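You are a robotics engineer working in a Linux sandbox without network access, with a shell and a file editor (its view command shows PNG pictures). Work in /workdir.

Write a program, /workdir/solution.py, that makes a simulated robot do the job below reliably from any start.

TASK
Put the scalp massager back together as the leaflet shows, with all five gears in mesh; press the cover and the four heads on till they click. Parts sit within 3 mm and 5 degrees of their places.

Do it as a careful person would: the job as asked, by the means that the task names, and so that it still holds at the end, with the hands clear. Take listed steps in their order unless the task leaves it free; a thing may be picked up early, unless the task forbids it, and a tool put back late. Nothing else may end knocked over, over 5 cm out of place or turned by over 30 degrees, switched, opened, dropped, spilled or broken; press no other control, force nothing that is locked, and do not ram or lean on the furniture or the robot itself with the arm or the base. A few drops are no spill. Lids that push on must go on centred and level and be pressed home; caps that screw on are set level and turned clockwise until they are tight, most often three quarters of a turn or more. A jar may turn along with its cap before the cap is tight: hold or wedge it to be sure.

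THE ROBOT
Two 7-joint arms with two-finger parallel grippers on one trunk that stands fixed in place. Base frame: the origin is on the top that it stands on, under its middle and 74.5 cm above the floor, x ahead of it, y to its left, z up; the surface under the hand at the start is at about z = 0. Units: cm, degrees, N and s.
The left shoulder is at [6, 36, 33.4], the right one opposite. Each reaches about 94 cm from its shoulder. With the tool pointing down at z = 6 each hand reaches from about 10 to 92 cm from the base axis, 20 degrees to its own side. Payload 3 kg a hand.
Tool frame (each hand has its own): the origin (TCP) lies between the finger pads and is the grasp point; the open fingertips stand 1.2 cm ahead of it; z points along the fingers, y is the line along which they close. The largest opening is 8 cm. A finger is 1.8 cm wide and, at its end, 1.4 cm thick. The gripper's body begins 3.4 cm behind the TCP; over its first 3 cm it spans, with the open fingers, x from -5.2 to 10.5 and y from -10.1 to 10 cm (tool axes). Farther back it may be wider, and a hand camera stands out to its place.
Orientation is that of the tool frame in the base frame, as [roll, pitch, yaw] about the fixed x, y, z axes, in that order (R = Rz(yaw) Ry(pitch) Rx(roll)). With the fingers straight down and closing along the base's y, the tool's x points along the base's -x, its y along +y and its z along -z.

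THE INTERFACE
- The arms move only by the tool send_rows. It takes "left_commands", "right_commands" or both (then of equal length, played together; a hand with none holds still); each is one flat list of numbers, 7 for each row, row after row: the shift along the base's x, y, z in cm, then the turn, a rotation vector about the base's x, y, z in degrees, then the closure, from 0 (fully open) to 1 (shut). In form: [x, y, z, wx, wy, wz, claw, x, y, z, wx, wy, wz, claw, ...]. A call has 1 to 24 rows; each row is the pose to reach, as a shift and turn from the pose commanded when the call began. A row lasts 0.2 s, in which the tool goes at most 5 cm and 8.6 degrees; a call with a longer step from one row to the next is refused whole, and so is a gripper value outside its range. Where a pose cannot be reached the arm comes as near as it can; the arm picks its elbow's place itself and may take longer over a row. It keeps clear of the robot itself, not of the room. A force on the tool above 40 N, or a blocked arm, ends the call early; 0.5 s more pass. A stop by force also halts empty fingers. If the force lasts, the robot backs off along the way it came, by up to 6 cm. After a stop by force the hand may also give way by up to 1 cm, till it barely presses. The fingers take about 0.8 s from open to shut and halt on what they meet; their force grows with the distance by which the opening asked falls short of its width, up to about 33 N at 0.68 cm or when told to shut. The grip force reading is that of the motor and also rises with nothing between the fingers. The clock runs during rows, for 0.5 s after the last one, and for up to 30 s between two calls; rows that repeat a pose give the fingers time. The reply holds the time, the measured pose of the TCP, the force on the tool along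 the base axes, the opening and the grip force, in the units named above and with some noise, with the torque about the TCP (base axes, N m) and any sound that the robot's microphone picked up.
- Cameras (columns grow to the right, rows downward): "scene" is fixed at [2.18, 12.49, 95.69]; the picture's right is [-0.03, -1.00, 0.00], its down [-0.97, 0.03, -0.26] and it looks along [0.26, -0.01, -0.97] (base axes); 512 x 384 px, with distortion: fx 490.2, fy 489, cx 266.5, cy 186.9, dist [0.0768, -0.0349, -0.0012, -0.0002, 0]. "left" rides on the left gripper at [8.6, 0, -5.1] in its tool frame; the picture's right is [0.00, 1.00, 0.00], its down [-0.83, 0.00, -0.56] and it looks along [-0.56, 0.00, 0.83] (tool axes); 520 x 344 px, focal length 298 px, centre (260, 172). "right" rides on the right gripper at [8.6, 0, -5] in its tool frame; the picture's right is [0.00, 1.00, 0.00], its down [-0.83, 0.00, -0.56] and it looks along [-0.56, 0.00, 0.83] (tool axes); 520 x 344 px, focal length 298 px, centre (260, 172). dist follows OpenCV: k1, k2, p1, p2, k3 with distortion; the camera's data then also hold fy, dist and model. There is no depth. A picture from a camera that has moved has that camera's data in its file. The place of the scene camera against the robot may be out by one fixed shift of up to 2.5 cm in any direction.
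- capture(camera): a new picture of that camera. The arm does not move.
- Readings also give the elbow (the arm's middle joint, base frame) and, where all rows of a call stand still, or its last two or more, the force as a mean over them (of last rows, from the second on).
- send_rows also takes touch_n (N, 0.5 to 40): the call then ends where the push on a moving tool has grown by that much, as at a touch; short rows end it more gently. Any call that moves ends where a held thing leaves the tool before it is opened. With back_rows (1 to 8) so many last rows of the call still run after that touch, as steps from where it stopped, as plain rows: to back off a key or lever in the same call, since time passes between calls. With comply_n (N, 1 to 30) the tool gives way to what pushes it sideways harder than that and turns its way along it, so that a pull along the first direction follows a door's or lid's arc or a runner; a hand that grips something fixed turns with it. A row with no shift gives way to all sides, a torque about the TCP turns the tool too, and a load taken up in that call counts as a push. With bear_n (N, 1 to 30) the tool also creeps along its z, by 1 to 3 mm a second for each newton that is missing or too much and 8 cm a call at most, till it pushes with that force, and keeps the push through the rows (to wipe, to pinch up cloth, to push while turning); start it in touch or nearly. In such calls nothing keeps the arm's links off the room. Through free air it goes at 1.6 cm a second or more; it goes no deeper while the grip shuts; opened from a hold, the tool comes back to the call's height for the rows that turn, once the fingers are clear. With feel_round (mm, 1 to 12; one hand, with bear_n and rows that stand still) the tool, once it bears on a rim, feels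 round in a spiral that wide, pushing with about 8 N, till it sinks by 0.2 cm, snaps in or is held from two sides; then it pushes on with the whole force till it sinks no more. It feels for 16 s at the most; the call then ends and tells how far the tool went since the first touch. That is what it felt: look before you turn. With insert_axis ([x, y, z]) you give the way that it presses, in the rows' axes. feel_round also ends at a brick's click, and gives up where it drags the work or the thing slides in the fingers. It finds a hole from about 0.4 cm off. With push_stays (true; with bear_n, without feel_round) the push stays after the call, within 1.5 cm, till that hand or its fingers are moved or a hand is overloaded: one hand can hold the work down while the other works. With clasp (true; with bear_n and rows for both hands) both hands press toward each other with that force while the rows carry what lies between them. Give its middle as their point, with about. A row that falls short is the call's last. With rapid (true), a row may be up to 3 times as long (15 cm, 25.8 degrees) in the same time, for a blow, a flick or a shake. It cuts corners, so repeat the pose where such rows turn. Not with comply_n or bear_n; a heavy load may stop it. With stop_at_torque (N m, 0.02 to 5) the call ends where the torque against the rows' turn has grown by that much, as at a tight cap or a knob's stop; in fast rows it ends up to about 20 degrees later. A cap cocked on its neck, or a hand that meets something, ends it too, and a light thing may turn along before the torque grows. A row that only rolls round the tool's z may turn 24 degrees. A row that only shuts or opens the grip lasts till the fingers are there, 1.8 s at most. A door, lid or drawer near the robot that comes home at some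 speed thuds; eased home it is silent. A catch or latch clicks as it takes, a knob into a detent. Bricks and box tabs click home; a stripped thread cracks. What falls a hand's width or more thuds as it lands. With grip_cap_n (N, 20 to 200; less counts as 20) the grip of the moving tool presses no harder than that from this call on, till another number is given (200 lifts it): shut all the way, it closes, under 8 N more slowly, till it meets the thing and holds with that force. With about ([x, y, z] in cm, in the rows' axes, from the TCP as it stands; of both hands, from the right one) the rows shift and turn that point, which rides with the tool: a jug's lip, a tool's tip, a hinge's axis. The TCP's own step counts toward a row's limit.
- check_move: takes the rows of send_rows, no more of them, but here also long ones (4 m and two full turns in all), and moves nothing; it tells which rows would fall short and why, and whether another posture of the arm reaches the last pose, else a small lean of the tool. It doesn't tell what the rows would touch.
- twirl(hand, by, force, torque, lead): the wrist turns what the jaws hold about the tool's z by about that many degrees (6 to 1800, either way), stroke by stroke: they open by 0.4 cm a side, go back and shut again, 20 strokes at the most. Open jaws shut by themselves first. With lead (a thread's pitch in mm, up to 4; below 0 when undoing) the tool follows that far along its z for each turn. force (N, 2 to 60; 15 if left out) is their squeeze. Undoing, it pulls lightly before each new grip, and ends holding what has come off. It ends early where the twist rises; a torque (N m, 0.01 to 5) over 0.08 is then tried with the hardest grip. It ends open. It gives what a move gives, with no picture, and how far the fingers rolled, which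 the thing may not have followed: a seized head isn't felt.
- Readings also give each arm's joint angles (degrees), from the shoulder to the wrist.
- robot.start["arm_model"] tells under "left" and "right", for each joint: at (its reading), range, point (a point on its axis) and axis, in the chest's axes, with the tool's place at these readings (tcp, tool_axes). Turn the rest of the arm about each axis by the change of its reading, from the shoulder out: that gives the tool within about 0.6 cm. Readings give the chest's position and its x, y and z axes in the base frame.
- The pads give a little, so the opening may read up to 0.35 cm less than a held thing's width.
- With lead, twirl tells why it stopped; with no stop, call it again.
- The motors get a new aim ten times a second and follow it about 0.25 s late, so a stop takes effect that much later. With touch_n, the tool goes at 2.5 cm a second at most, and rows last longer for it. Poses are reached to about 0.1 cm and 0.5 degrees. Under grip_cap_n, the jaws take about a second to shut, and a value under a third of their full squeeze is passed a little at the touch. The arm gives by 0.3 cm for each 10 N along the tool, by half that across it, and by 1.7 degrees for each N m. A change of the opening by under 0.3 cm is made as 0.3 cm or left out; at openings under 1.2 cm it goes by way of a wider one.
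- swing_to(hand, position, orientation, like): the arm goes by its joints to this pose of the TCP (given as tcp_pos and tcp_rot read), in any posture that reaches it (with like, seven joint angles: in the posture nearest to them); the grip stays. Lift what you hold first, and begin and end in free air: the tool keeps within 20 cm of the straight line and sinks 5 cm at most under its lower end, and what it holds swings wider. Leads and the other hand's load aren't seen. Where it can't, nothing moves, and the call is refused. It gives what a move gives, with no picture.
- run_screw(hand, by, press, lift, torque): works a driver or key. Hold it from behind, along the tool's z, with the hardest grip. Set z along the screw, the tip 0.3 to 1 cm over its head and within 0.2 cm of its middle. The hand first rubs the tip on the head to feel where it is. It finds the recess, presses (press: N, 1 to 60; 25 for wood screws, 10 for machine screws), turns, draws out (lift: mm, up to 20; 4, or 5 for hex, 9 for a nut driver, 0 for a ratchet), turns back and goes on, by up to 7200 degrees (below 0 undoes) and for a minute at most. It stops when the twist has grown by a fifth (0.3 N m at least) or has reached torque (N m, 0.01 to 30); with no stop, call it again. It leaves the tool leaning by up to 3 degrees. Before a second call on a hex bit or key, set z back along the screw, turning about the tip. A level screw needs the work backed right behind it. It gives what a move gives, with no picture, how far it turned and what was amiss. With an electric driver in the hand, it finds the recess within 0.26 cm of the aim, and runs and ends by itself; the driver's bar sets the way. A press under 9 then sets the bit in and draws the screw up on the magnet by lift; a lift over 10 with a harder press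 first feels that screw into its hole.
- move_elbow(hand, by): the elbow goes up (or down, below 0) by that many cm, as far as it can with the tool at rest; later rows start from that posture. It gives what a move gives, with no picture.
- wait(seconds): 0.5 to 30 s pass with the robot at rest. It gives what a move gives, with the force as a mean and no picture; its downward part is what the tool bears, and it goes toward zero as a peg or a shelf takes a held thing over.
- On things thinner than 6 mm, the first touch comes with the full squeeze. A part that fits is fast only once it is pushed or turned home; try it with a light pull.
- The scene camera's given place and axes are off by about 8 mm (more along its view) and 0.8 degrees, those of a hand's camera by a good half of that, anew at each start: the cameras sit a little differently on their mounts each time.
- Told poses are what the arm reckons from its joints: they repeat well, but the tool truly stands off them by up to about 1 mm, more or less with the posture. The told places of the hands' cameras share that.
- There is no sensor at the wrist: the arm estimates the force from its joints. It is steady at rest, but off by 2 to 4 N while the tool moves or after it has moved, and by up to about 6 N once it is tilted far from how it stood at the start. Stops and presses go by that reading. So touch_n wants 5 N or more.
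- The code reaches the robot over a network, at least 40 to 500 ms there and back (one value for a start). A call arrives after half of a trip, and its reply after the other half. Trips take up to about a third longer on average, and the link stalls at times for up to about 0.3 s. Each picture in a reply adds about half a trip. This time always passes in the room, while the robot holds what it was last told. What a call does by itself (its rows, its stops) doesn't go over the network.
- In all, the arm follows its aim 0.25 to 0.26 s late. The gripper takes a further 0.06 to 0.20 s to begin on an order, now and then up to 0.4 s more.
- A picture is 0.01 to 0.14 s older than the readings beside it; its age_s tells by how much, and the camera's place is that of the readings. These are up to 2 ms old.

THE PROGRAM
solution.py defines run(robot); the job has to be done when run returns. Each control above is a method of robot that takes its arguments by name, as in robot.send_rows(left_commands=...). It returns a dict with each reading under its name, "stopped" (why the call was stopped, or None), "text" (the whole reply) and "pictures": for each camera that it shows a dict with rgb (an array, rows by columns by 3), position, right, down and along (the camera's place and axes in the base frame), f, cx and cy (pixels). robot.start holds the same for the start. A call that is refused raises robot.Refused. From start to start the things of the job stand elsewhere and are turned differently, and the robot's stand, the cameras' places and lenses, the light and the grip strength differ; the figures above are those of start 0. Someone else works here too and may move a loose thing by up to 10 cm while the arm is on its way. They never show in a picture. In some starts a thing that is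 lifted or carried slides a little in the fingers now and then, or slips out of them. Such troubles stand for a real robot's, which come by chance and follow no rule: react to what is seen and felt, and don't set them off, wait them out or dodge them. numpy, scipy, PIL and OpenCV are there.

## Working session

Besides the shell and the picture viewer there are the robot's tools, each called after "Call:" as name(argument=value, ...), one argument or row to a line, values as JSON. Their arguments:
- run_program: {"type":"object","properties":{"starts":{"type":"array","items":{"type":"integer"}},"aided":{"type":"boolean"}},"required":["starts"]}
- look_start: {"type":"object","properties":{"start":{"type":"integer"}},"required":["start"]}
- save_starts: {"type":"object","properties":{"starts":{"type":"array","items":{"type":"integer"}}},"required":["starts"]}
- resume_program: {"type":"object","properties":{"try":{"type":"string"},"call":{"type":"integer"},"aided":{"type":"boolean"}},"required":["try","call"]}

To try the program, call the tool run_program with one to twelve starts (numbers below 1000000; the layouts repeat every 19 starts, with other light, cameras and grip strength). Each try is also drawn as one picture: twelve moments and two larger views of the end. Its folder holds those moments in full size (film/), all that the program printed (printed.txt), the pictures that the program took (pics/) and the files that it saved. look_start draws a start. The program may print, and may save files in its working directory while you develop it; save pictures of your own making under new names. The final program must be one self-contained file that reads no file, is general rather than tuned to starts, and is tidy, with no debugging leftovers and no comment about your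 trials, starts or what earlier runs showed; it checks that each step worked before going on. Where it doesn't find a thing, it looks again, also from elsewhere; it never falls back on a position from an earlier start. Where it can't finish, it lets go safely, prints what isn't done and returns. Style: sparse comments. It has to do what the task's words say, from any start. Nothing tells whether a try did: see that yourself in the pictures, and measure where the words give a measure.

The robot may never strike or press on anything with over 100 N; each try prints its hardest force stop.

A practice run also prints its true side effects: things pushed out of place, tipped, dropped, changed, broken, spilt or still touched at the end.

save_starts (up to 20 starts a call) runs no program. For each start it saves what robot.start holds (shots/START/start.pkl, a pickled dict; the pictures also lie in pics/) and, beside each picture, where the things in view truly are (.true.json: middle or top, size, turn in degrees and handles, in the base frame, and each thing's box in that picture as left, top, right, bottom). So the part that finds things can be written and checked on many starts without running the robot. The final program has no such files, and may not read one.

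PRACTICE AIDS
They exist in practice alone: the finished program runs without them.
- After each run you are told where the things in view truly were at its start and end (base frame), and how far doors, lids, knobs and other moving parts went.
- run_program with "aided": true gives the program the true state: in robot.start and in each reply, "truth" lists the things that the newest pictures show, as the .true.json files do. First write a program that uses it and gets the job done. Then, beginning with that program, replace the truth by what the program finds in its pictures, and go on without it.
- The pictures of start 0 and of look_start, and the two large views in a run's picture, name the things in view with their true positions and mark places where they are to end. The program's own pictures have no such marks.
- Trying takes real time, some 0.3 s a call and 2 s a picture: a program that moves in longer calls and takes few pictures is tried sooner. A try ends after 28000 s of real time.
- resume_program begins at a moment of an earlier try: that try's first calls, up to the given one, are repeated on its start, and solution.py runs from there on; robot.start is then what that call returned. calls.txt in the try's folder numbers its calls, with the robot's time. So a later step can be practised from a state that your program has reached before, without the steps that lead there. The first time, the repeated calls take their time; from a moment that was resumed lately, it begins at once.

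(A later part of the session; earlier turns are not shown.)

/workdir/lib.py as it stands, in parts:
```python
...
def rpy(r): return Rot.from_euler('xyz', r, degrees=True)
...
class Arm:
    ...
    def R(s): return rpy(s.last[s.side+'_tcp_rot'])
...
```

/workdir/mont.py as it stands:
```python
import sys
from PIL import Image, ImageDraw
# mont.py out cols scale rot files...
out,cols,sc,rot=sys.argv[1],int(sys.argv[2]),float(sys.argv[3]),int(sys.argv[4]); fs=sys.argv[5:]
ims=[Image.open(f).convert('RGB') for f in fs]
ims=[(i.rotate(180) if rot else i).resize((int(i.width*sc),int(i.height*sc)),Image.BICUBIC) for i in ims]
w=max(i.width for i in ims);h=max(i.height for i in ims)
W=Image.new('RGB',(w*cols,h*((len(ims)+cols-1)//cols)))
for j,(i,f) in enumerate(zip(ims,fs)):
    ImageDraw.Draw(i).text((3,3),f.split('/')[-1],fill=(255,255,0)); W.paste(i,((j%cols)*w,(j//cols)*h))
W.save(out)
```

```bash
cd /workdir; cat > pk.py <<'EOF'
import sys,pickle
from PIL import Image, ImageDraw
out,cols,sc=sys.argv[1],int(sys.argv[2]),float(sys.argv[3]); fs=sys.argv[4:]
ims=[Image.fromarray(pickle.load(open(f,'rb'))['pic']['rgb']).rotate(180) for f in fs]
ims=[i.resize((int(i.width*sc),int(i.height*sc)),Image.BICUBIC) for i in ims]
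w=max(i.width for i in ims);h=max(i.height for i in ims)
W=Image.new('RGB',(w*cols,h*((len(ims)+cols-1)//cols)))
for j,(i,f) in enumerate(zip(ims,fs)):
    ImageDraw.Draw(i).text((3,3),f.split('/')[-1],fill=(255,255,0)); W.paste(i,((j%cols)*w,(j//cols)*h))
W.save(out)
EOF
python3 pk.py pics/v1.png 5 0.7 runs/004_start2/r*.pkl; python3 pk.py pics/v2.png 3 1.1 runs/004_start2/[fo]*.pkl; python3 -c "
import pickle,glob,numpy as np
from lib import *
for n in sorted(glob.glob('runs/004_start2/*.pkl')):
    d=pickle.load(open(n,'rb')); p=d['pic']; R=rpy(d['rot']).inv()
    print(n[-7:],d['tcp'],d['rot'],np.round(R.apply(p['position']-d['tcp']),2),np.round(R.apply(p['along']),4),d['width'],d['q'])
print(d['keys'])
"
```

```text
f00.pkl [ 3.203e+01 -3.000e-02  2.206e+01] [-180.0, 0.1, -89.8] [ 8.66  0.01 -5.13] [-5.634e-01  3.000e-04  8.262e-01] 8.0 [62.1, -8.0, -8.0, 146.1, -1.6, 41.7, -34.9]
f05.pkl [ 3.203e+01 -3.000e-02  2.206e+01] [-180.0, 0.1, -89.8] [ 8.66  0.01 -5.13] [-5.634e-01  3.000e-04  8.262e-01] 4.0 [62.1, -8.0, -8.0, 146.1, -1.6, 41.7, -34.9]
f08.pkl [ 3.203e+01 -3.000e-02  2.206e+01] [-180.0, 0.1, -89.8] [ 8.66  0.01 -5.13] [-5.634e-01  3.000e-04  8.262e-01] 1.61 [62.1, -8.0, -8.0, 146.1, -1.6, 41.7, -34.9]
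f10.pkl [ 3.203e+01 -3.000e-02  2.206e+01] [-180.0, 0.1, -89.8] [ 8.66  0.01 -5.13] [-5.634e-01  3.000e-04  8.262e-01] 0.0 [62.1, -8.0, -8.0, 146.1, -1.6, 41.7, -34.9]
/o1.pkl [36.04 30.06 23.95] [179.8, 44.8, 89.9] [ 8.63  0.   -5.09] [-0.562   0.0017  0.8271] 8.0 [36.1, -46.0, -52.7, 169.9, 13.4, 47.3, -104.5]
/o2.pkl [36.04 30.06 23.95] [179.8, 44.8, 89.9] [ 8.64 -0.01 -5.1 ] [-0.5619  0.0018  0.8272] 8.0 [36.1, -46.0, -52.7, 169.9, 13.4, 47.3, -104.5]
/o3.pkl [36.04 30.06 23.95] [179.8, 44.8, 89.9] [ 8.64 -0.01 -5.1 ] [-0.5619  0.0018  0.8272] 8.0 [36.1, -46.0, -52.7, 169.9, 13.4, 47.3, -104.5]
r00.pkl [31.63 14.89 19.98] [-180.0, 0.0, -180.0] [ 8.6  -0.04 -5.11] [-0.5625  0.0013  0.8268] 8.0 [40.1, 14.6, 23.8, 121.9, -8.3, 45.0, 69.0]
r01.pkl [34.57 14.89 12.04] [-179.8, -0.1, 150.1] [ 8.58 -0.02 -5.1 ] [-0.562   0.0016  0.8271] 8.0 [44.9, 24.9, 15.8, 119.8, -10.8, 36.8, 97.9]
r02.pkl [34.62 14.99 12.05] [-180.0, 0.0, 179.8] [ 8.64 -0.04 -5.09] [-0.5628  0.0025  0.8266] 8.0 [40.0, 25.6, 20.7, 119.6, -14.7, 37.1, 70.8]
r03.pkl [34.57 14.91 11.99] [179.7, -0.1, -135.0] [ 8.64 -0.06 -5.09] [-0.563   0.002   0.8265] 8.0 [32.1, 27.3, 28.6, 119.5, -20.3, 38.0, 29.3]
r04.pkl [34.62 14.88 11.94] [179.9, 0.0, -89.8] [ 8.69 -0.   -5.07] [-5.633e-01  5.000e-04  8.262e-01] 8.0 [24.8, 29.7, 36.1, 119.0, -27.1, 39.6, -11.4]
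r05.pkl [34.54 14.86 12.02] [-180.0, -0.1, -45.1] [ 8.67 -0.01 -5.1 ] [-5.628e-01 -4.000e-04  8.265e-01] 8.0 [17.9, 32.7, 43.6, 118.5, -34.1, 41.9, -51.6]
r06.pkl [34.68 14.91 12.05] [-179.8, 0.1, 0.1] [ 8.63  0.05 -5.1 ] [-0.562  -0.0013  0.8272] 8.0 [11.3, 37.0, 50.7, 117.7, -41.1, 44.7, -92.7]
r07.pkl [34.66 14.91  8.95] [180.0, 0.0, -45.0] [ 8.65  0.01 -5.11] [-0.5634  0.0015  0.8263] 8.0 [20.8, 36.0, 39.8, 117.7, -36.5, 39.2, -50.4]
r08.pkl [34.52 17.88 10.02] [179.9, -0.2, -90.0] [ 8.68 -0.03 -5.12] [-0.5627  0.0009  0.8266] 8.0 [31.1, 34.8, 32.0, 112.7, -27.8, 40.5, -9.9]
r09.pkl [34.56 19.95  9.  ] [-179.7, -29.9, -90.1] [ 8.7  -0.03 -5.07] [-0.5635  0.0009  0.8261] 8.0 [48.5, 51.5, 24.9, 78.8, -29.5, 84.2, -9.1]
r10.pkl [34.59 11.83  8.99] [179.8, 20.1, -90.0] [ 8.64 -0.02 -5.11] [-5.629e-01  5.000e-04  8.266e-01] 8.0 [16.0, 30.4, 35.7, 134.4, -30.2, 6.3, -14.8]
r11.pkl [34.69 12.96 16.  ] [180.0, -0.1, -90.0] [ 8.68 -0.01 -5.11] [-5.635e-01  6.000e-04  8.260e-01] 8.0 [18.3, 23.1, 41.9, 122.6, -23.0, 42.2, -14.7]
r12.pkl [28.52 26.35 13.96] [-179.9, 0.2, -120.2] [ 8.64 -0.04 -5.13] [-0.5629  0.0012  0.8265] 8.0 [42.2, 37.9, 31.9, 100.1, -25.6, 49.2, 25.8]
r13.pkl [31.59 26.43  8.06] [179.8, -0.1, -179.7] [ 8.6  -0.05 -5.11] [-0.5621  0.0019  0.8271] 8.0 [51.8, 42.6, 17.9, 97.0, -17.5, 43.1, 77.7]
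r14.pkl [28.65 26.38  7.98] [179.8, -0.1, 179.9] [ 8.6  -0.06 -5.11] [-5.621e-01  8.000e-04  8.271e-01] 8.0 [52.4, 41.4, 19.4, 99.9, -19.0, 41.9, 81.6]
r15.pkl [39.67 27.42  8.01] [-179.5, 0.1, 179.9] [ 8.63 -0.04 -5.1 ] [-0.5622  0.0018  0.827 ] 8.0 [48.5, 49.9, 17.4, 83.3, -17.8, 49.9, 71.7]
r16.pkl [36.57 27.36  8.01] [179.8, -0.1, 179.9] [ 8.6  -0.04 -5.11] [-0.5621  0.0011  0.827 ] 8.0 [49.5, 47.2, 17.8, 88.5, -17.7, 46.9, 74.2]
r17.pkl [33.58 27.5   7.99] [-180.0, 25.0, -179.9] [ 8.58 -0.04 -5.13] [-0.5621  0.0013  0.8271] 8.0 [69.1, 42.1, 0.7, 97.4, -40.4, 38.5, 101.1]
r18.pkl [34.47 14.83 15.93] [180.0, 0.1, -134.9] [ 8.64 -0.06 -5.14] [-0.5623  0.0014  0.827 ] 8.0 [34.3, 21.6, 27.0, 119.9, -14.6, 41.5, 25.5]
r19.pkl [34.73  5.42  9.03] [-179.9, 0.0, -89.9] [ 8.66 -0.03 -5.09] [-5.631e-01  5.000e-04  8.264e-01] 8.0 [22.0, 21.5, 30.6, 135.6, -23.8, 27.7, -17.9]
r20.pkl [34.76  2.37  6.05] [-179.9, 0.0, -89.9] [ 8.66  0.03 -5.1 ] [-5.630e-01  5.000e-04  8.266e-01] 8.0 [22.3, 23.2, 26.7, 139.3, -28.2, 22.1, -16.6]
r21.pkl [34.72 -0.62  5.99] [179.8, 25.0, -90.1] [ 8.63 -0.01 -5.09] [-0.5624  0.0009  0.8269] 8.0 [1.2, 28.8, 34.7, 151.9, -30.6, -10.7, -28.5]
r22.pkl [38.22  5.98  9.  ] [-180.0, -0.1, -135.2] [ 8.66 -0.05 -5.09] [-0.5632  0.0013  0.8263] 8.0 [35.9, 21.9, 15.4, 131.1, -12.2, 28.3, 16.3]
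r23.pkl [45.25 -1.06  9.01] [179.9, 0.1, 180.0] [ 8.62 -0.02 -5.1 ] [-0.5632  0.0013  0.8264] 8.0 [35.6, 20.7, 5.7, 132.2, -4.5, 27.1, 44.9]
r24.pkl [46.05 -0.45  7.97] [-179.9, 0.1, -149.9] [ 8.64 -0.07 -5.11] [-0.5619  0.0012  0.8272] 8.0 [30.0, 23.6, 10.7, 129.8, -9.6, 27.2, 18.3]
r25.pkl [40.17 -0.96  6.  ] [180.0, 24.9, 179.9] [ 8.6  -0.05 -5.1 ] [-0.5623  0.0024  0.8269] 8.0 [92.3, 30.0, -45.9, 144.1, -39.5, -2.0, 93.1]
['stopped', 'text', 'taken', 'truth', 'pictures']
```

View /workdir/pics/v1.png

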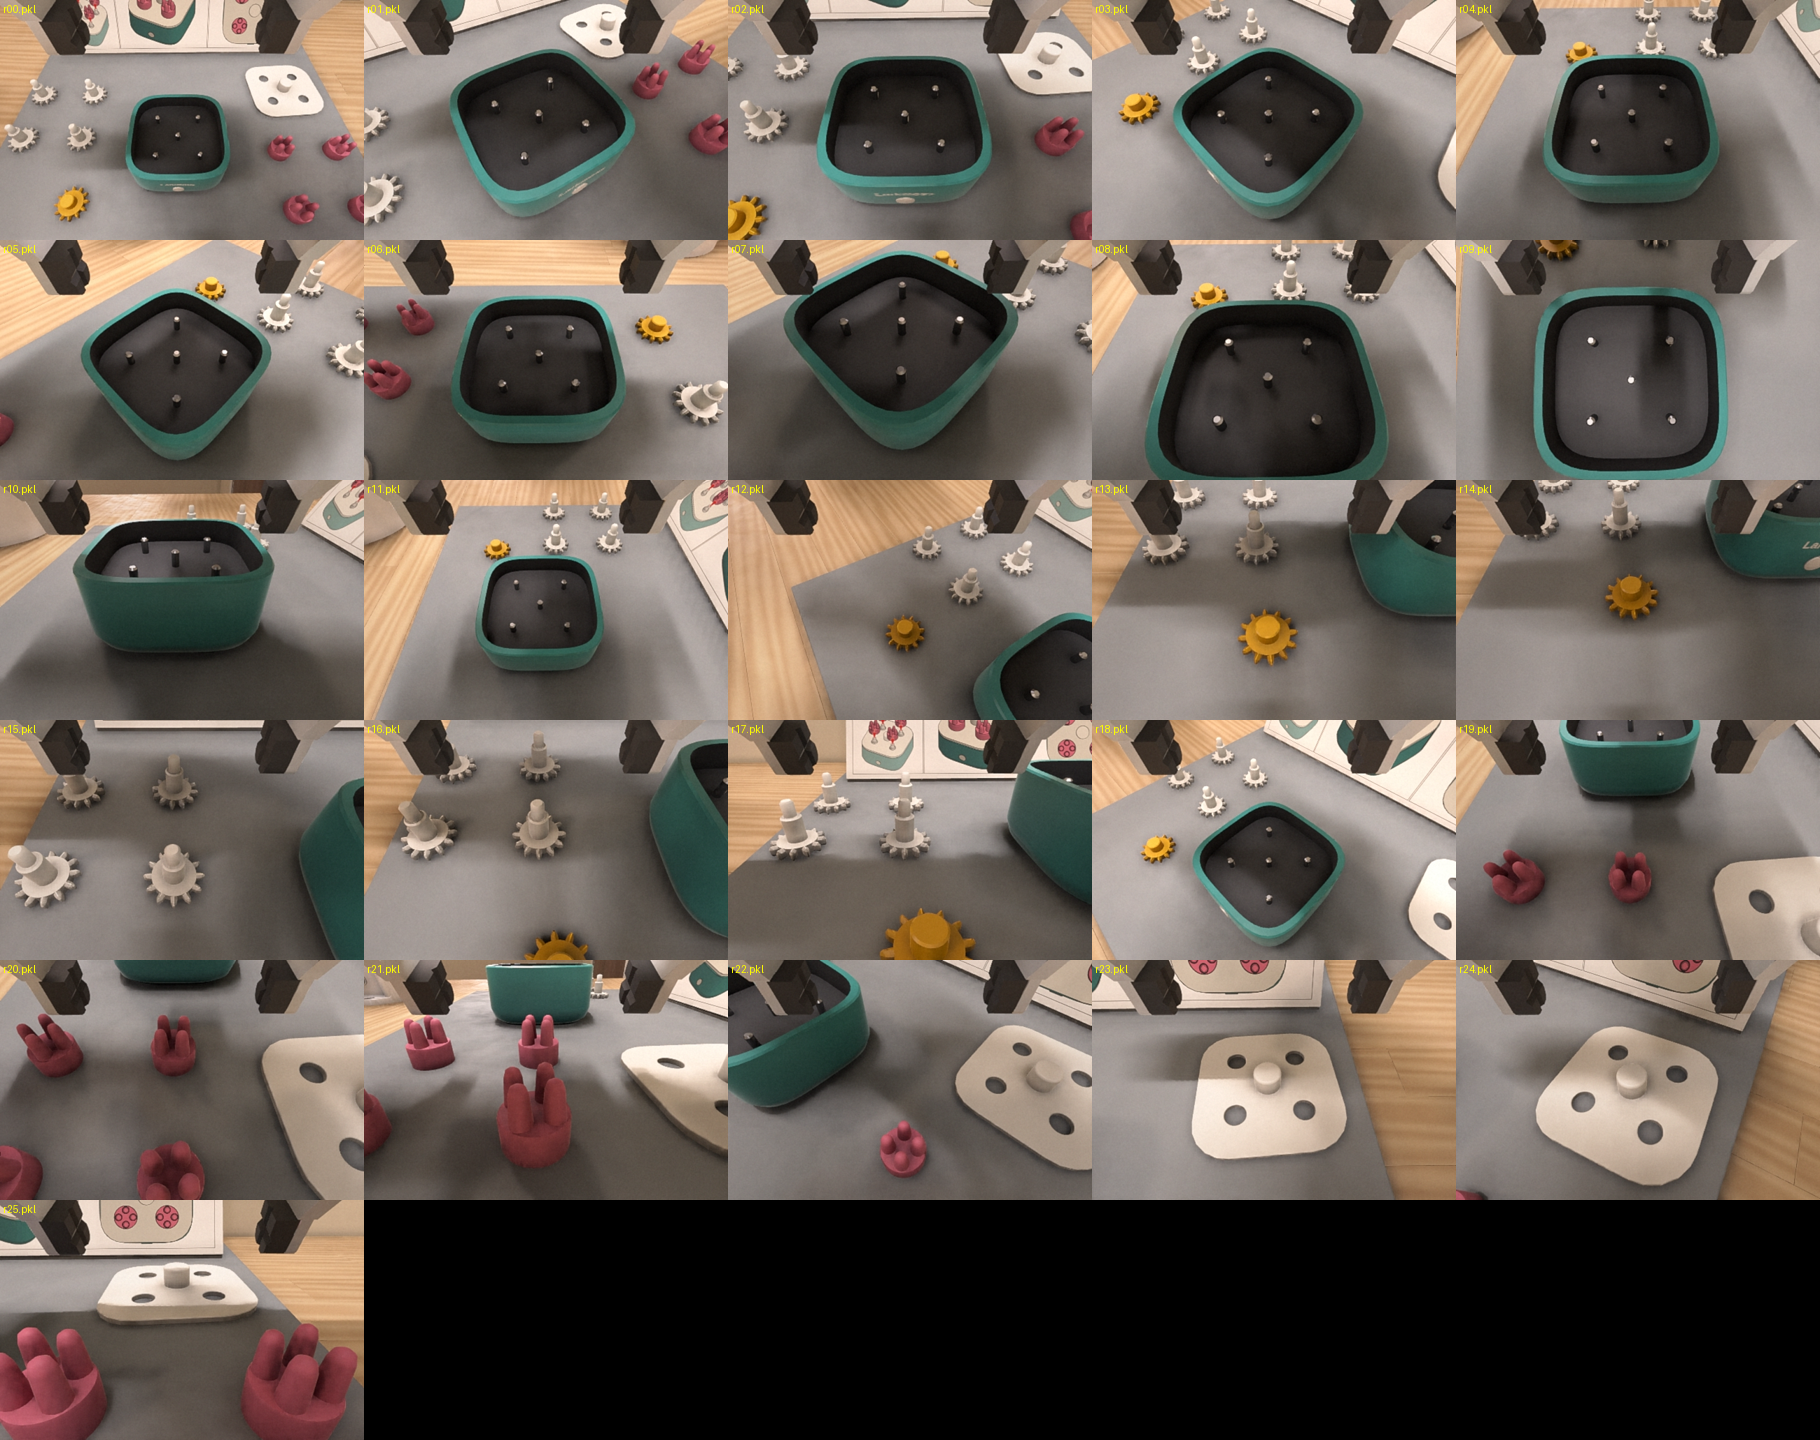

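View /workdir/pics/v2.png

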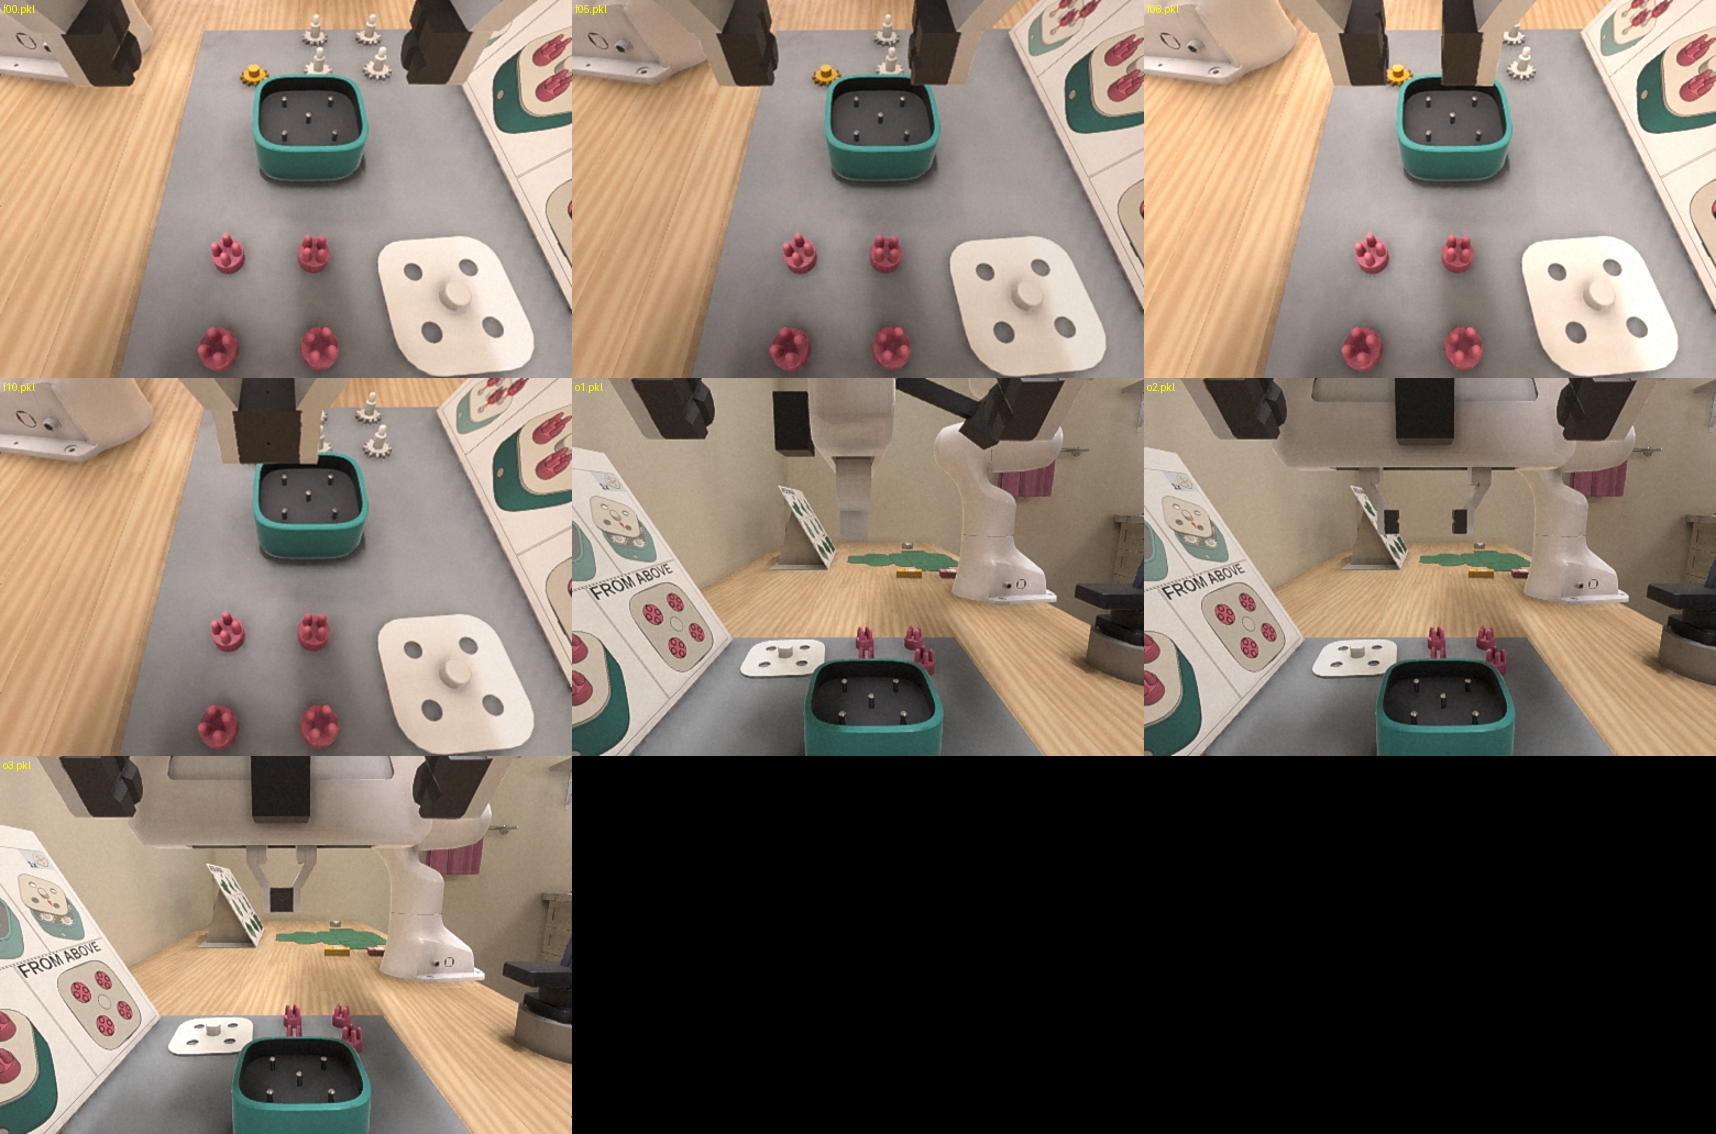

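```bash
cd /workdir; cat > geo.py <<'EOF'
import numpy as np, cv2, pickle, glob
from scipy.spatial.transform import Rotation as Rot
from scipy.optimize import least_squares
from scipy.ndimage import map_coordinates, gaussian_filter
def load(f): return pickle.load(open(f,'rb'))
class Cam:
    def __init__(s,p,cal=np.zeros(6)):
        R=Rot.from_matrix(np.array([p['right'],p['down'],p['along']]).T).as_matrix()
        s.R=R@Rot.from_rotvec(cal[3:6],degrees=True).as_matrix(); s.o=np.array(p['position'])+R@cal[:3]
        s.f=p['f']*(1+(cal[6] if len(cal)>6 else 0)); s.c=np.array([p['cx']-.5,p['cy']-.5]); s.rgb=p['rgb']
    def proj(s,P):
        q=(P-s.o)@s.R
        return s.f*q[...,:2]/q[...,2:]+s.c
    def ray(s,uv):
        uv=np.asarray(uv,float)
        return np.concatenate([(uv-s.c)/s.f,np.ones(uv.shape[:-1]+(1,))],-1)@s.R.T
    def onz(s,uv,z):
        d=s.ray(uv); return s.o+d*((z-s.o[2])/d[...,2:])
    def ortho(s,c,z,half,res,yaw=0):
        g=np.arange(-half,half+1e-6,res); X,Y=np.meshgrid(g,-g)
        a=np.radians(yaw)
        P=np.stack([c[0]+X*np.cos(a)-Y*np.sin(a),c[1]+X*np.sin(a)+Y*np.cos(a),np.full_like(X,z)],-1)
        uv=s.proj(P).astype(np.float32)
        return cv2.remap(s.rgb,uv[...,0],uv[...,1],cv2.INTER_CUBIC)
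def pins(B,yaw,d,z):
    a=np.radians(yaw+45+90*np.arange(4))
    return np.array([[B[0],B[1],z]]+[[B[0]+d*np.cos(t),B[1]+d*np.sin(t),z] for t in a])
EOF
cat > g1.py <<'EOF'
from geo import *
for st,B0,y0 in ((0,(28.7,15.2),4),(2,(34.6,14.9),0)):
    V=[load(f'runs/004_start{st}/r{i:02d}.pkl')['pic'] for i in (0,1,2,3,4,5,6,7,8,9,11,18)]
    x=np.array([0,0,0,0,0,0,*B0,y0,3.1,5.2])
    for it,rad in enumerate((18,10,7)):
        obs=[]
        for p in V:
            uv=Cam(p,x[:6]).proj(pins(x[6:8],x[8],x[9],x[10])); g=p['rgb'].min(2).astype(float); o=[]
            for u,v in uv:
                u,v=int(u),int(v); w=gaussian_filter(g,1)[v-rad:v+rad+1,u-rad:u+rad+1]; w=np.clip(w-np.median(w)-.3*(w.max()-np.median(w)),0,None)
                Y,X=np.mgrid[-rad:rad+1,-rad:rad+1]; o.append([u+(w*X).sum()/w.sum(),v+(w*Y).sum()/w.sum()])
            obs.append(o)
        f=lambda x:np.concatenate([(Cam(p,x[:6]).proj(pins(x[6:8],x[8],x[9],x[10]))-o).ravel() for p,o in zip(V,obs)])
        r=least_squares(f,x,loss='soft_l1'); x=r.x
        print(np.round(x,3),np.std(r.fun))
    np.save(f'cal{st}.npy',x)
    c=Cam(V[9],x[:6]); cv2.imwrite(f'pics/o{st}.png',c.ortho(x[6:8],6.3,5.6,0.0125,x[8])[...,::-1])
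EOF
python3 g1.py; python3 mont.py pics/v1.png 2 1 0 pics/o0.png pics/o2.png
```

```text
[ 0.337 -0.203  0.094  0.611 -0.048  0.252 28.753 15.303  3.727  3.214
  5.52 ] 0.6448903058156109
[ 0.334 -0.218  0.105  0.557 -0.031  0.212 28.754 15.305  3.76   3.213
  5.529] 0.6337526384002263
[ 3.1900e-01 -2.1800e-01  1.3400e-01  5.5800e-01  2.6000e-02  1.2300e-01
  2.8751e+01  1.5309e+01  3.8530e+00  3.2060e+00  5.5260e+00] 0.6837072986955581
[-0.319  0.212  0.478  0.107 -0.444  0.882 34.601 14.931 -0.334  3.186
  5.536] 1.4185138180849404
[-0.36   0.213  0.454  0.101 -0.308  0.775 34.604 14.93  -0.142  3.199
  5.533] 0.7430953394960815
[-0.363  0.216  0.448  0.1   -0.295  0.77  34.603 14.933 -0.139  3.2
  5.536] 0.8068944998976074
```

View /workdir/pics/v1.png

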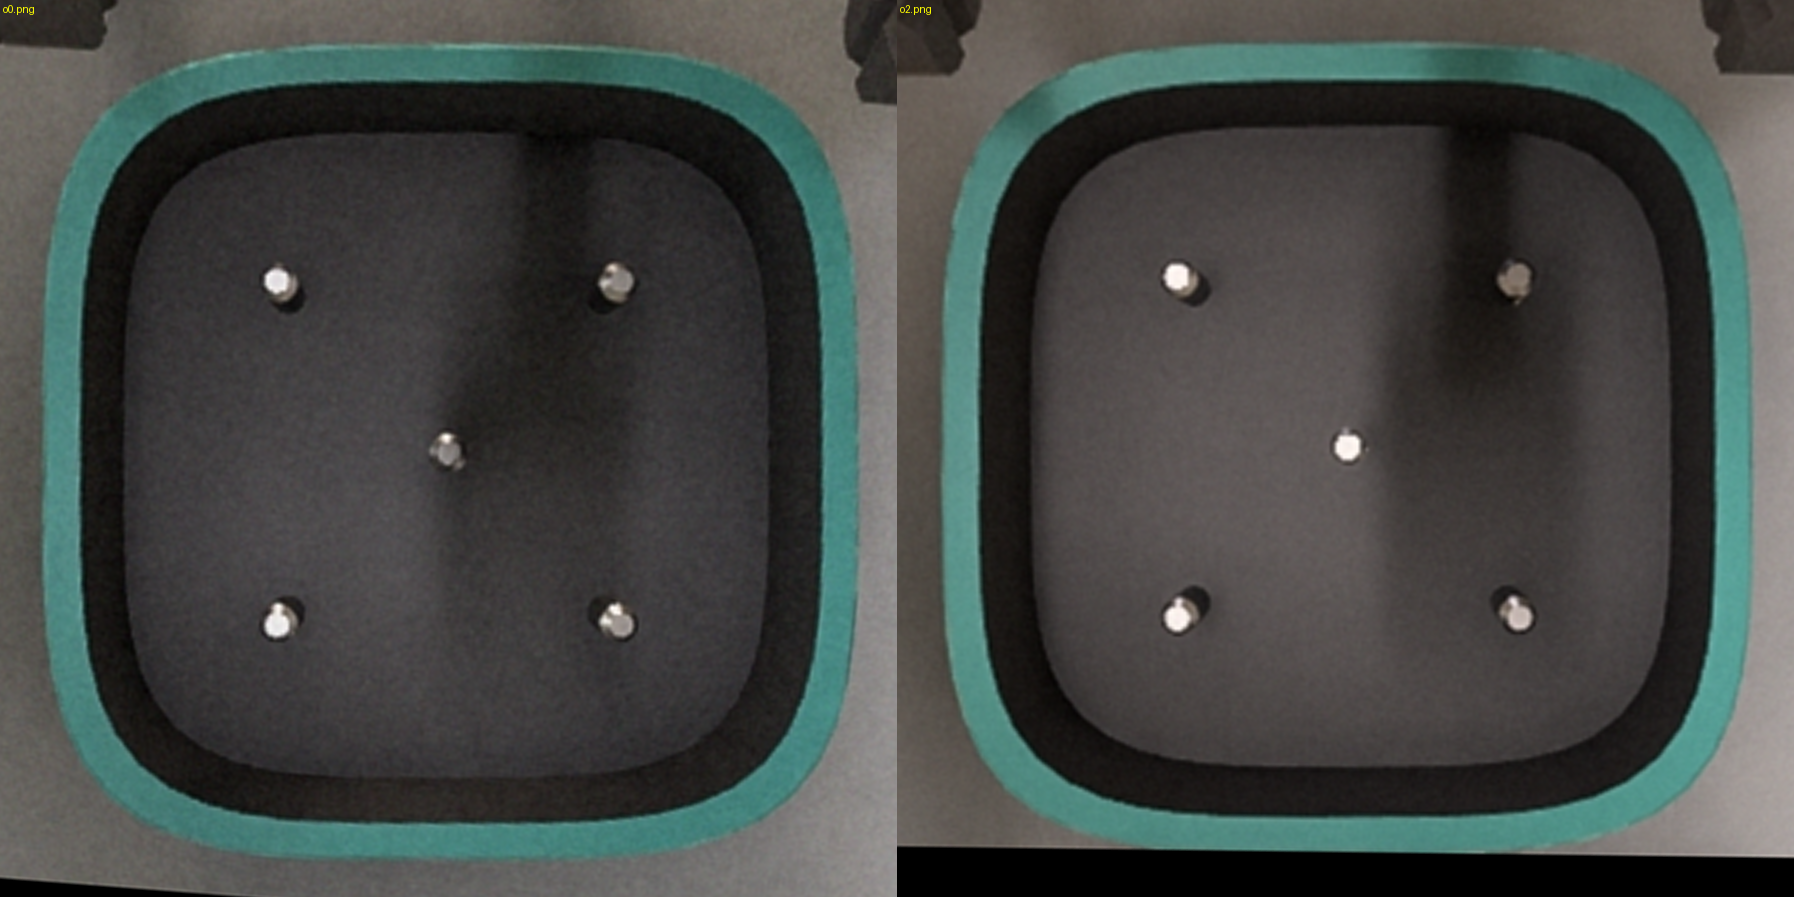

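```bash
cd /workdir; cat >> geo.py <<'EOF'
def sq(a,n,N=160):
    t=np.arange(N)*2*np.pi/N
    r=a/(np.abs(np.cos(t))**n+np.abs(np.sin(t))**n)**(1/n)
    return np.stack([r*np.cos(t),r*np.sin(t),0*t],1)
def Rz(a): return Rot.from_euler('z',a,degrees=True).as_matrix()
def normals(uv):
    t=np.roll(uv,-1,0)-np.roll(uv,1,0); t/=np.linalg.norm(t,axis=1)[:,None]
    return np.stack([t[:,1],-t[:,0]],1)
def find_edge(img,uv,n,rad,sign=0):
    s=np.arange(-rad-1,rad+1.01,.25); t=np.stack([-n[:,1],n[:,0]],1)
    pr=0
    for k in (-1,0,1):
        P=uv[:,None]+s[None,:,None]*n[:,None]+k*t[:,None]
        pr=pr+map_coordinates(img,[P[...,1],P[...,0]],order=1,mode='nearest')/3
    from scipy.ndimage import gaussian_filter1d
    g=gaussian_filter1d(pr,3,axis=1,order=1,mode='nearest')*4
    g=np.abs(g) if sign==0 else g*sign
    i=g[:,4:-4].argmax(1)+4; k=np.arange(len(uv))
    a,b,c=g[k,i-1],g[k,i],g[k,i+1]
    d=s[i]+.25*np.clip(.5*(a-c)/(a-2*b+c-1e-9),-.5,.5)
    ok=(uv[:,0]>3)&(uv[:,0]<img.shape[1]-4)&(uv[:,1]>3)&(uv[:,1]<img.shape[0]-4)&(b>=a)&(b>=c)
    return d,b*ok
EOF
cat > g2.py <<'EOF'
from geo import *
np.set_printoptions(suppress=True,linewidth=200)
for st in (0,2):
    ids=(0,1,2,3,4,5,6,7,8,9,11,18)
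    V=[load(f'runs/004_start{st}/r{i:02d}.pkl')['pic'] for i in ids]
    c=np.load(f'cal{st}.npy')
    x=np.array([*c[:6],0,*c[6:8],6.3,c[8],4.68,4.5,0])
    def model(x,p,dx=np.zeros(3)): return Cam(p,x[:7]).proj(sq(x[11],x[12])@Rz(x[10]).T+x[7:10]+dx)
    for it,rad in enumerate((6,3,2,2)):
        obs=[]
        for p in V:
            uv=model(x,p); n=normals(uv); cen=uv.mean(0); n*=np.sign(((uv-cen)*n).sum(1))[:,None]
            d,w=find_edge(p['rgb'][...,1].astype(float),uv,n,rad,1)
            obs.append((uv+d[:,None]*n,n,(w>4)&~((uv[:,1]>255)&(np.abs(uv[:,0]-260)>85))))
        f=lambda x:np.concatenate([(((model(x,p)-o)*n).sum(1)+x[13])*w for p,(o,n,w) in zip(V,obs)])
        r=least_squares(f,x,loss='cauchy',f_scale=.3); x=r.x
    print(np.round(x,3),np.median(np.abs(r.fun)))
    for i,p,(o,n,w) in zip(ids,V,obs):
        rr=least_squares(lambda dx:(((model(x,p,dx)-o)*n).sum(1)+x[13])*w,np.zeros(3),loss='cauchy',f_scale=.3)
        print(i,np.round(rr.x,3),np.round(np.median(np.abs(rr.fun)),3),w.sum())
    np.save(f'calb{st}.npy',x)
    R=r.fun.reshape(len(V),4,40).mean((0,1)); print(np.round(R,2))
EOF
python3 g2.py
```

```text
[ 0.33  -0.269 -0.106  0.388 -0.018  0.297  0.004 28.802 15.241  6.352  3.693  4.728  3.93  -0.791] 0.11148897570288946
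0 [-0.01  -0.001  0.003] 0.049 160
1 [-0.007  0.007  0.014] 0.062 160
2 [ 0.005  0.002 -0.003] 0.069 160
3 [-0.001 -0.015  0.   ] 0.053 160
4 [0.001 0.008 0.002] 0.055 160
5 [-0.009  0.026 -0.006] 0.061 160
6 [-0.01 -0.01 -0.03] 0.074 160
7 [ 0.007 -0.012  0.01 ] 0.039 126
8 [0.006 0.001 0.004] 0.071 157
9 [-0.012 -0.002 -0.011] 0.067 151
11 [ 0.004  0.003 -0.005] 0.069 160
18 [ 0.     0.001 -0.007] 0.044 160
[ 0.02  0.03  0.02  0.01  0.02  0.03  0.02  0.03  0.04  0.03  0.04 -0.02  0.04 -0.01  0.03  0.01 -0.    0.05 -0.07  0.08 -0.11  0.07 -0.08  0.04  0.03  0.01  0.03 -0.02  0.06 -0.02  0.03  0.02  0.05
  0.04  0.01  0.03  0.03  0.02  0.02  0.02]
[-0.39   0.11   0.284 -0.221 -0.211  0.62  -0.004 34.631 14.878  6.311  0.108  4.691  3.957 -0.333] 0.1478083927221298
0 [ 0.003 -0.017  0.036] 0.044 160
1 [ 0.013 -0.007  0.004] 0.046 160
2 [-0.002  0.018 -0.004] 0.068 160
3 [-0.     0.    -0.014] 0.047 160
4 [-0.001 -0.022 -0.01 ] 0.068 160
5 [ 0.024  0.001 -0.005] 0.037 160
6 [-0.001  0.005  0.003] 0.075 160
7 [-0.001  0.001  0.004] 0.042 131
8 [0.002 0.001 0.002] 0.062 155
9 [-0.  0.  0.] 0.079 158
11 [-0.014 -0.009  0.039] 0.06 160
18 [-0.028 -0.006  0.007] 0.031 160
[-0.05 -0.06 -0.04 -0.05 -0.07 -0.05 -0.04 -0.04 -0.02 -0.04 -0.01 -0.05  0.02 -0.03  0.01 -0.02 -0.02  0.03 -0.09  0.08 -0.13  0.09 -0.1   0.04 -0.03 -0.02  0.01 -0.04  0.01 -0.04 -0.   -0.03 -0.01
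 -0.03 -0.02 -0.02 -0.04 -0.04 -0.05 -0.04]/workdir/geo.py:30: RuntimeWarning: divide by zero encountered in power
  r=a/(np.abs(np.cos(t))**n+np.abs(np.sin(t))**n)**(1/n)
/workdir/geo.py:30: RuntimeWarning: divide by zero encountered in divide
  r=a/(np.abs(np.cos(t))**n+np.abs(np.sin(t))**n)**(1/n)
/workdir/geo.py:31: RuntimeWarning: invalid value encountered in multiply
  return np.stack([r*np.cos(t),r*np.sin(t),0*t],1)
/workdir/g2.py:8: RuntimeWarning: invalid value encountered in matmul
  def model(x,p,dx=np.zeros(3)): return Cam(p,x[:7]).proj(sq(x[11],x[12])@Rz(x[10]).T+x[7:10]+dx)
```

```bash
cd /workdir; cat >> geo.py <<'EOF'
def sqp(a,N=160,K=40,n=4):
    t=np.arange(K+1)*2*np.pi/K
    x=np.sign(np.cos(t))*np.abs(np.round(np.cos(t),9))**(2/n); y=np.sign(np.sin(t))*np.abs(np.round(np.sin(t),9))**(2/n)
    L=np.r_[0,np.cumsum(np.hypot(np.diff(x),np.diff(y)))]; s=np.arange(N)/N*L[-1]
    return a*np.stack([np.interp(s,L,x),np.interp(s,L,y),0*s],1)
EOF
cat > g2.py <<'EOF'
from geo import *
np.set_printoptions(suppress=True,linewidth=200)
for st in (0,2):
  for gam in (1,2.2):
    ids=(0,1,2,3,4,5,6,7,8,9,10,11,18)
    V=[load(f'runs/004_start{st}/r{i:02d}.pkl')['pic'] for i in ids]
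    c=np.load(f'cal{st}.npy')
    x=np.array([*c[:6],0,*c[6:8],6.3,c[8],4.68,4.,0])
    def model(x,p,dx=np.zeros(3)): return Cam(p,x[:6]).proj(sqp(x[11])@Rz(x[10]).T+x[7:10]+dx)
    for it,rad in enumerate((6,3,2,2)):
        obs=[]
        for p in V:
            uv=model(x,p); n=normals(uv); cen=uv.mean(0); n*=np.sign(((uv-cen)*n).sum(1))[:,None]
            d,w=find_edge(100*(p['rgb'][...,1].astype(float)/100)**gam,uv,n,rad,1)
            obs.append((uv+d[:,None]*n,n,(w>4)&~((uv[:,1]>255)&(np.abs(uv[:,0]-260)>85))))
        f=lambda x:np.concatenate([(((model(x,p)-o)*n).sum(1)+x[13])*w for p,(o,n,w) in zip(V,obs)]+[x[[6]],x[[12]]-4])
        r=least_squares(f,x,loss='cauchy',f_scale=.3); x=r.x
    print(gam,np.round(x,3),np.median(np.abs(r.fun)))
    if gam==1:
      for i,p,(o,n,w) in zip(ids,V,obs):
        rr=least_squares(lambda dx:(((model(x,p,dx)-o)*n).sum(1)+x[13])*w,np.zeros(3),loss='cauchy',f_scale=.3)
        print(i,np.round(rr.x,3),np.round(np.median(np.abs(rr.fun)),3),w.sum())
      np.save(f'calb{st}.npy',x)
      R=r.fun[:-2].reshape(len(V),4,40).mean((0,1)); print(np.round(R,2))
EOF
python3 g2.py
```

```text
1 [ 0.319 -0.278 -0.037  0.356  0.017  0.171  0.    28.804 15.241  6.344  3.827  4.707  4.    -0.331] 0.13776530382419466
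0 [ 0.003 -0.001 -0.014] 0.085 160
1 [-0.009  0.008  0.016] 0.081 160
2 [ 0.003  0.003 -0.001] 0.117 160
3 [-0.003 -0.016  0.002] 0.086 160
4 [-0.     0.008  0.003] 0.111 160
5 [-0.01   0.025 -0.004] 0.089 160
6 [-0.011 -0.01  -0.028] 0.128 160
7 [ 0.008 -0.019  0.01 ] 0.083 126
8 [0.008 0.002 0.003] 0.124 157
9 [-0.01  -0.001 -0.008] 0.117 151
10 [ 0.012  0.006 -0.002] 0.07 116
11 [ 0.001  0.008 -0.007] 0.092 160
18 [ 0.002  0.001 -0.008] 0.073 160
[ 0.07  0.02 -0.05 -0.1  -0.14 -0.17 -0.17 -0.12 -0.04  0.14 -0.04 -0.07  0.04  0.08  0.03  0.05  0.16  0.08  0.2   0.15  0.21  0.15  0.19  0.08  0.17  0.03  0.03  0.05  0.04 -0.05 -0.03  0.13 -0.02
 -0.1  -0.17 -0.17 -0.12 -0.1  -0.04  0.01]
2.2 [ 0.32  -0.276 -0.033  0.358  0.014  0.143  0.    28.803 15.243  6.347  3.846  4.704  4.    -0.131] 0.138807324628685
1 [-0.394  0.109  0.271 -0.215 -0.197  0.56   0.    34.633 14.878  6.299  0.168  4.689  4.    -0.347] 0.17996835481995668
0 [ 0.014 -0.018  0.024] 0.08 160
1 [ 0.013 -0.008  0.001] 0.089 160
2 [ 0.     0.018 -0.008] 0.111 160
3 [ 0.001  0.002 -0.017] 0.098 160
4 [-0.001 -0.019 -0.013] 0.114 160
5 [ 0.022  0.003 -0.007] 0.08 160
6 [-0.007  0.007 -0.001] 0.11 160
7 [-0.002  0.     0.001] 0.089 132
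8 [0.003 0.001 0.007] 0.144 160
9 [0.001 0.    0.003] 0.13 157
10 [ 0.001 -0.005  0.002] 0.097 129
11 [-0.015 -0.002  0.03 ] 0.106 160
18 [-0.023 -0.002  0.003] 0.075 160
[ 0.05 -0.02 -0.07 -0.13 -0.19 -0.19 -0.21 -0.14 -0.07  0.11 -0.04 -0.1   0.03  0.06  0.01  0.02  0.14  0.05  0.2   0.14  0.22  0.15  0.19  0.06  0.13  0.01  0.01  0.07  0.02 -0.08 -0.05  0.11 -0.07
 -0.15 -0.18 -0.18 -0.17 -0.12 -0.07 -0.  ]
2.2 [-0.393  0.111  0.272 -0.213 -0.2    0.564 -0.    34.632 14.879  6.304  0.155  4.687  4.    -0.086] 0.17811176851232616
```

```bash
cd /workdir; cat > crop.py <<'EOF'
import sys
from geo import *
def crop(p,cal,P,half,size=440):
    c=Cam(p,cal); uv=c.proj(np.array(P,float)); k=half*c.f/((np.array(P)-c.o)@c.R[:,2])
    g=np.linspace(k,-k,size); X,Y=np.meshgrid(g+uv[0],g+uv[1])
    im=cv2.remap(p['rgb'],X.astype(np.float32),Y.astype(np.float32),cv2.INTER_CUBIC).astype(float)
    lo,hi=np.percentile(im,[.5,99.8]); return np.clip((im-lo)/(hi-lo)*255,0,255).astype(np.uint8)
if __name__=='__main__':
    cal=np.load('calb0.npy')[:6]; L=lambda i:load(f'runs/004_start0/r{i:02d}.pkl')['pic']
    ims=[crop(L(13),cal,[22,26.3,1.7],2.4),crop(L(17),cal,[22,26.3,1.7],2.4),crop(L(15),cal,[29.9,27.8,2.4],2.4),crop(L(17),cal,[29.9,27.8,2.4],2.4),
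      crop(L(22),cal,[29.6,2.8,2.4],2.2),crop(L(21),cal,[30,-4.2,2.4],2.2),crop(L(25),cal,[40.3,0,1.4],4),crop(L(21),cal,[38,0,1.4],3)]
    cv2.imwrite('pics/v1.png',np.vstack([np.hstack(ims[:4]),np.hstack(ims[4:])])[...,::-1])
EOF
python3 crop.py
```

```text
(no output)
```

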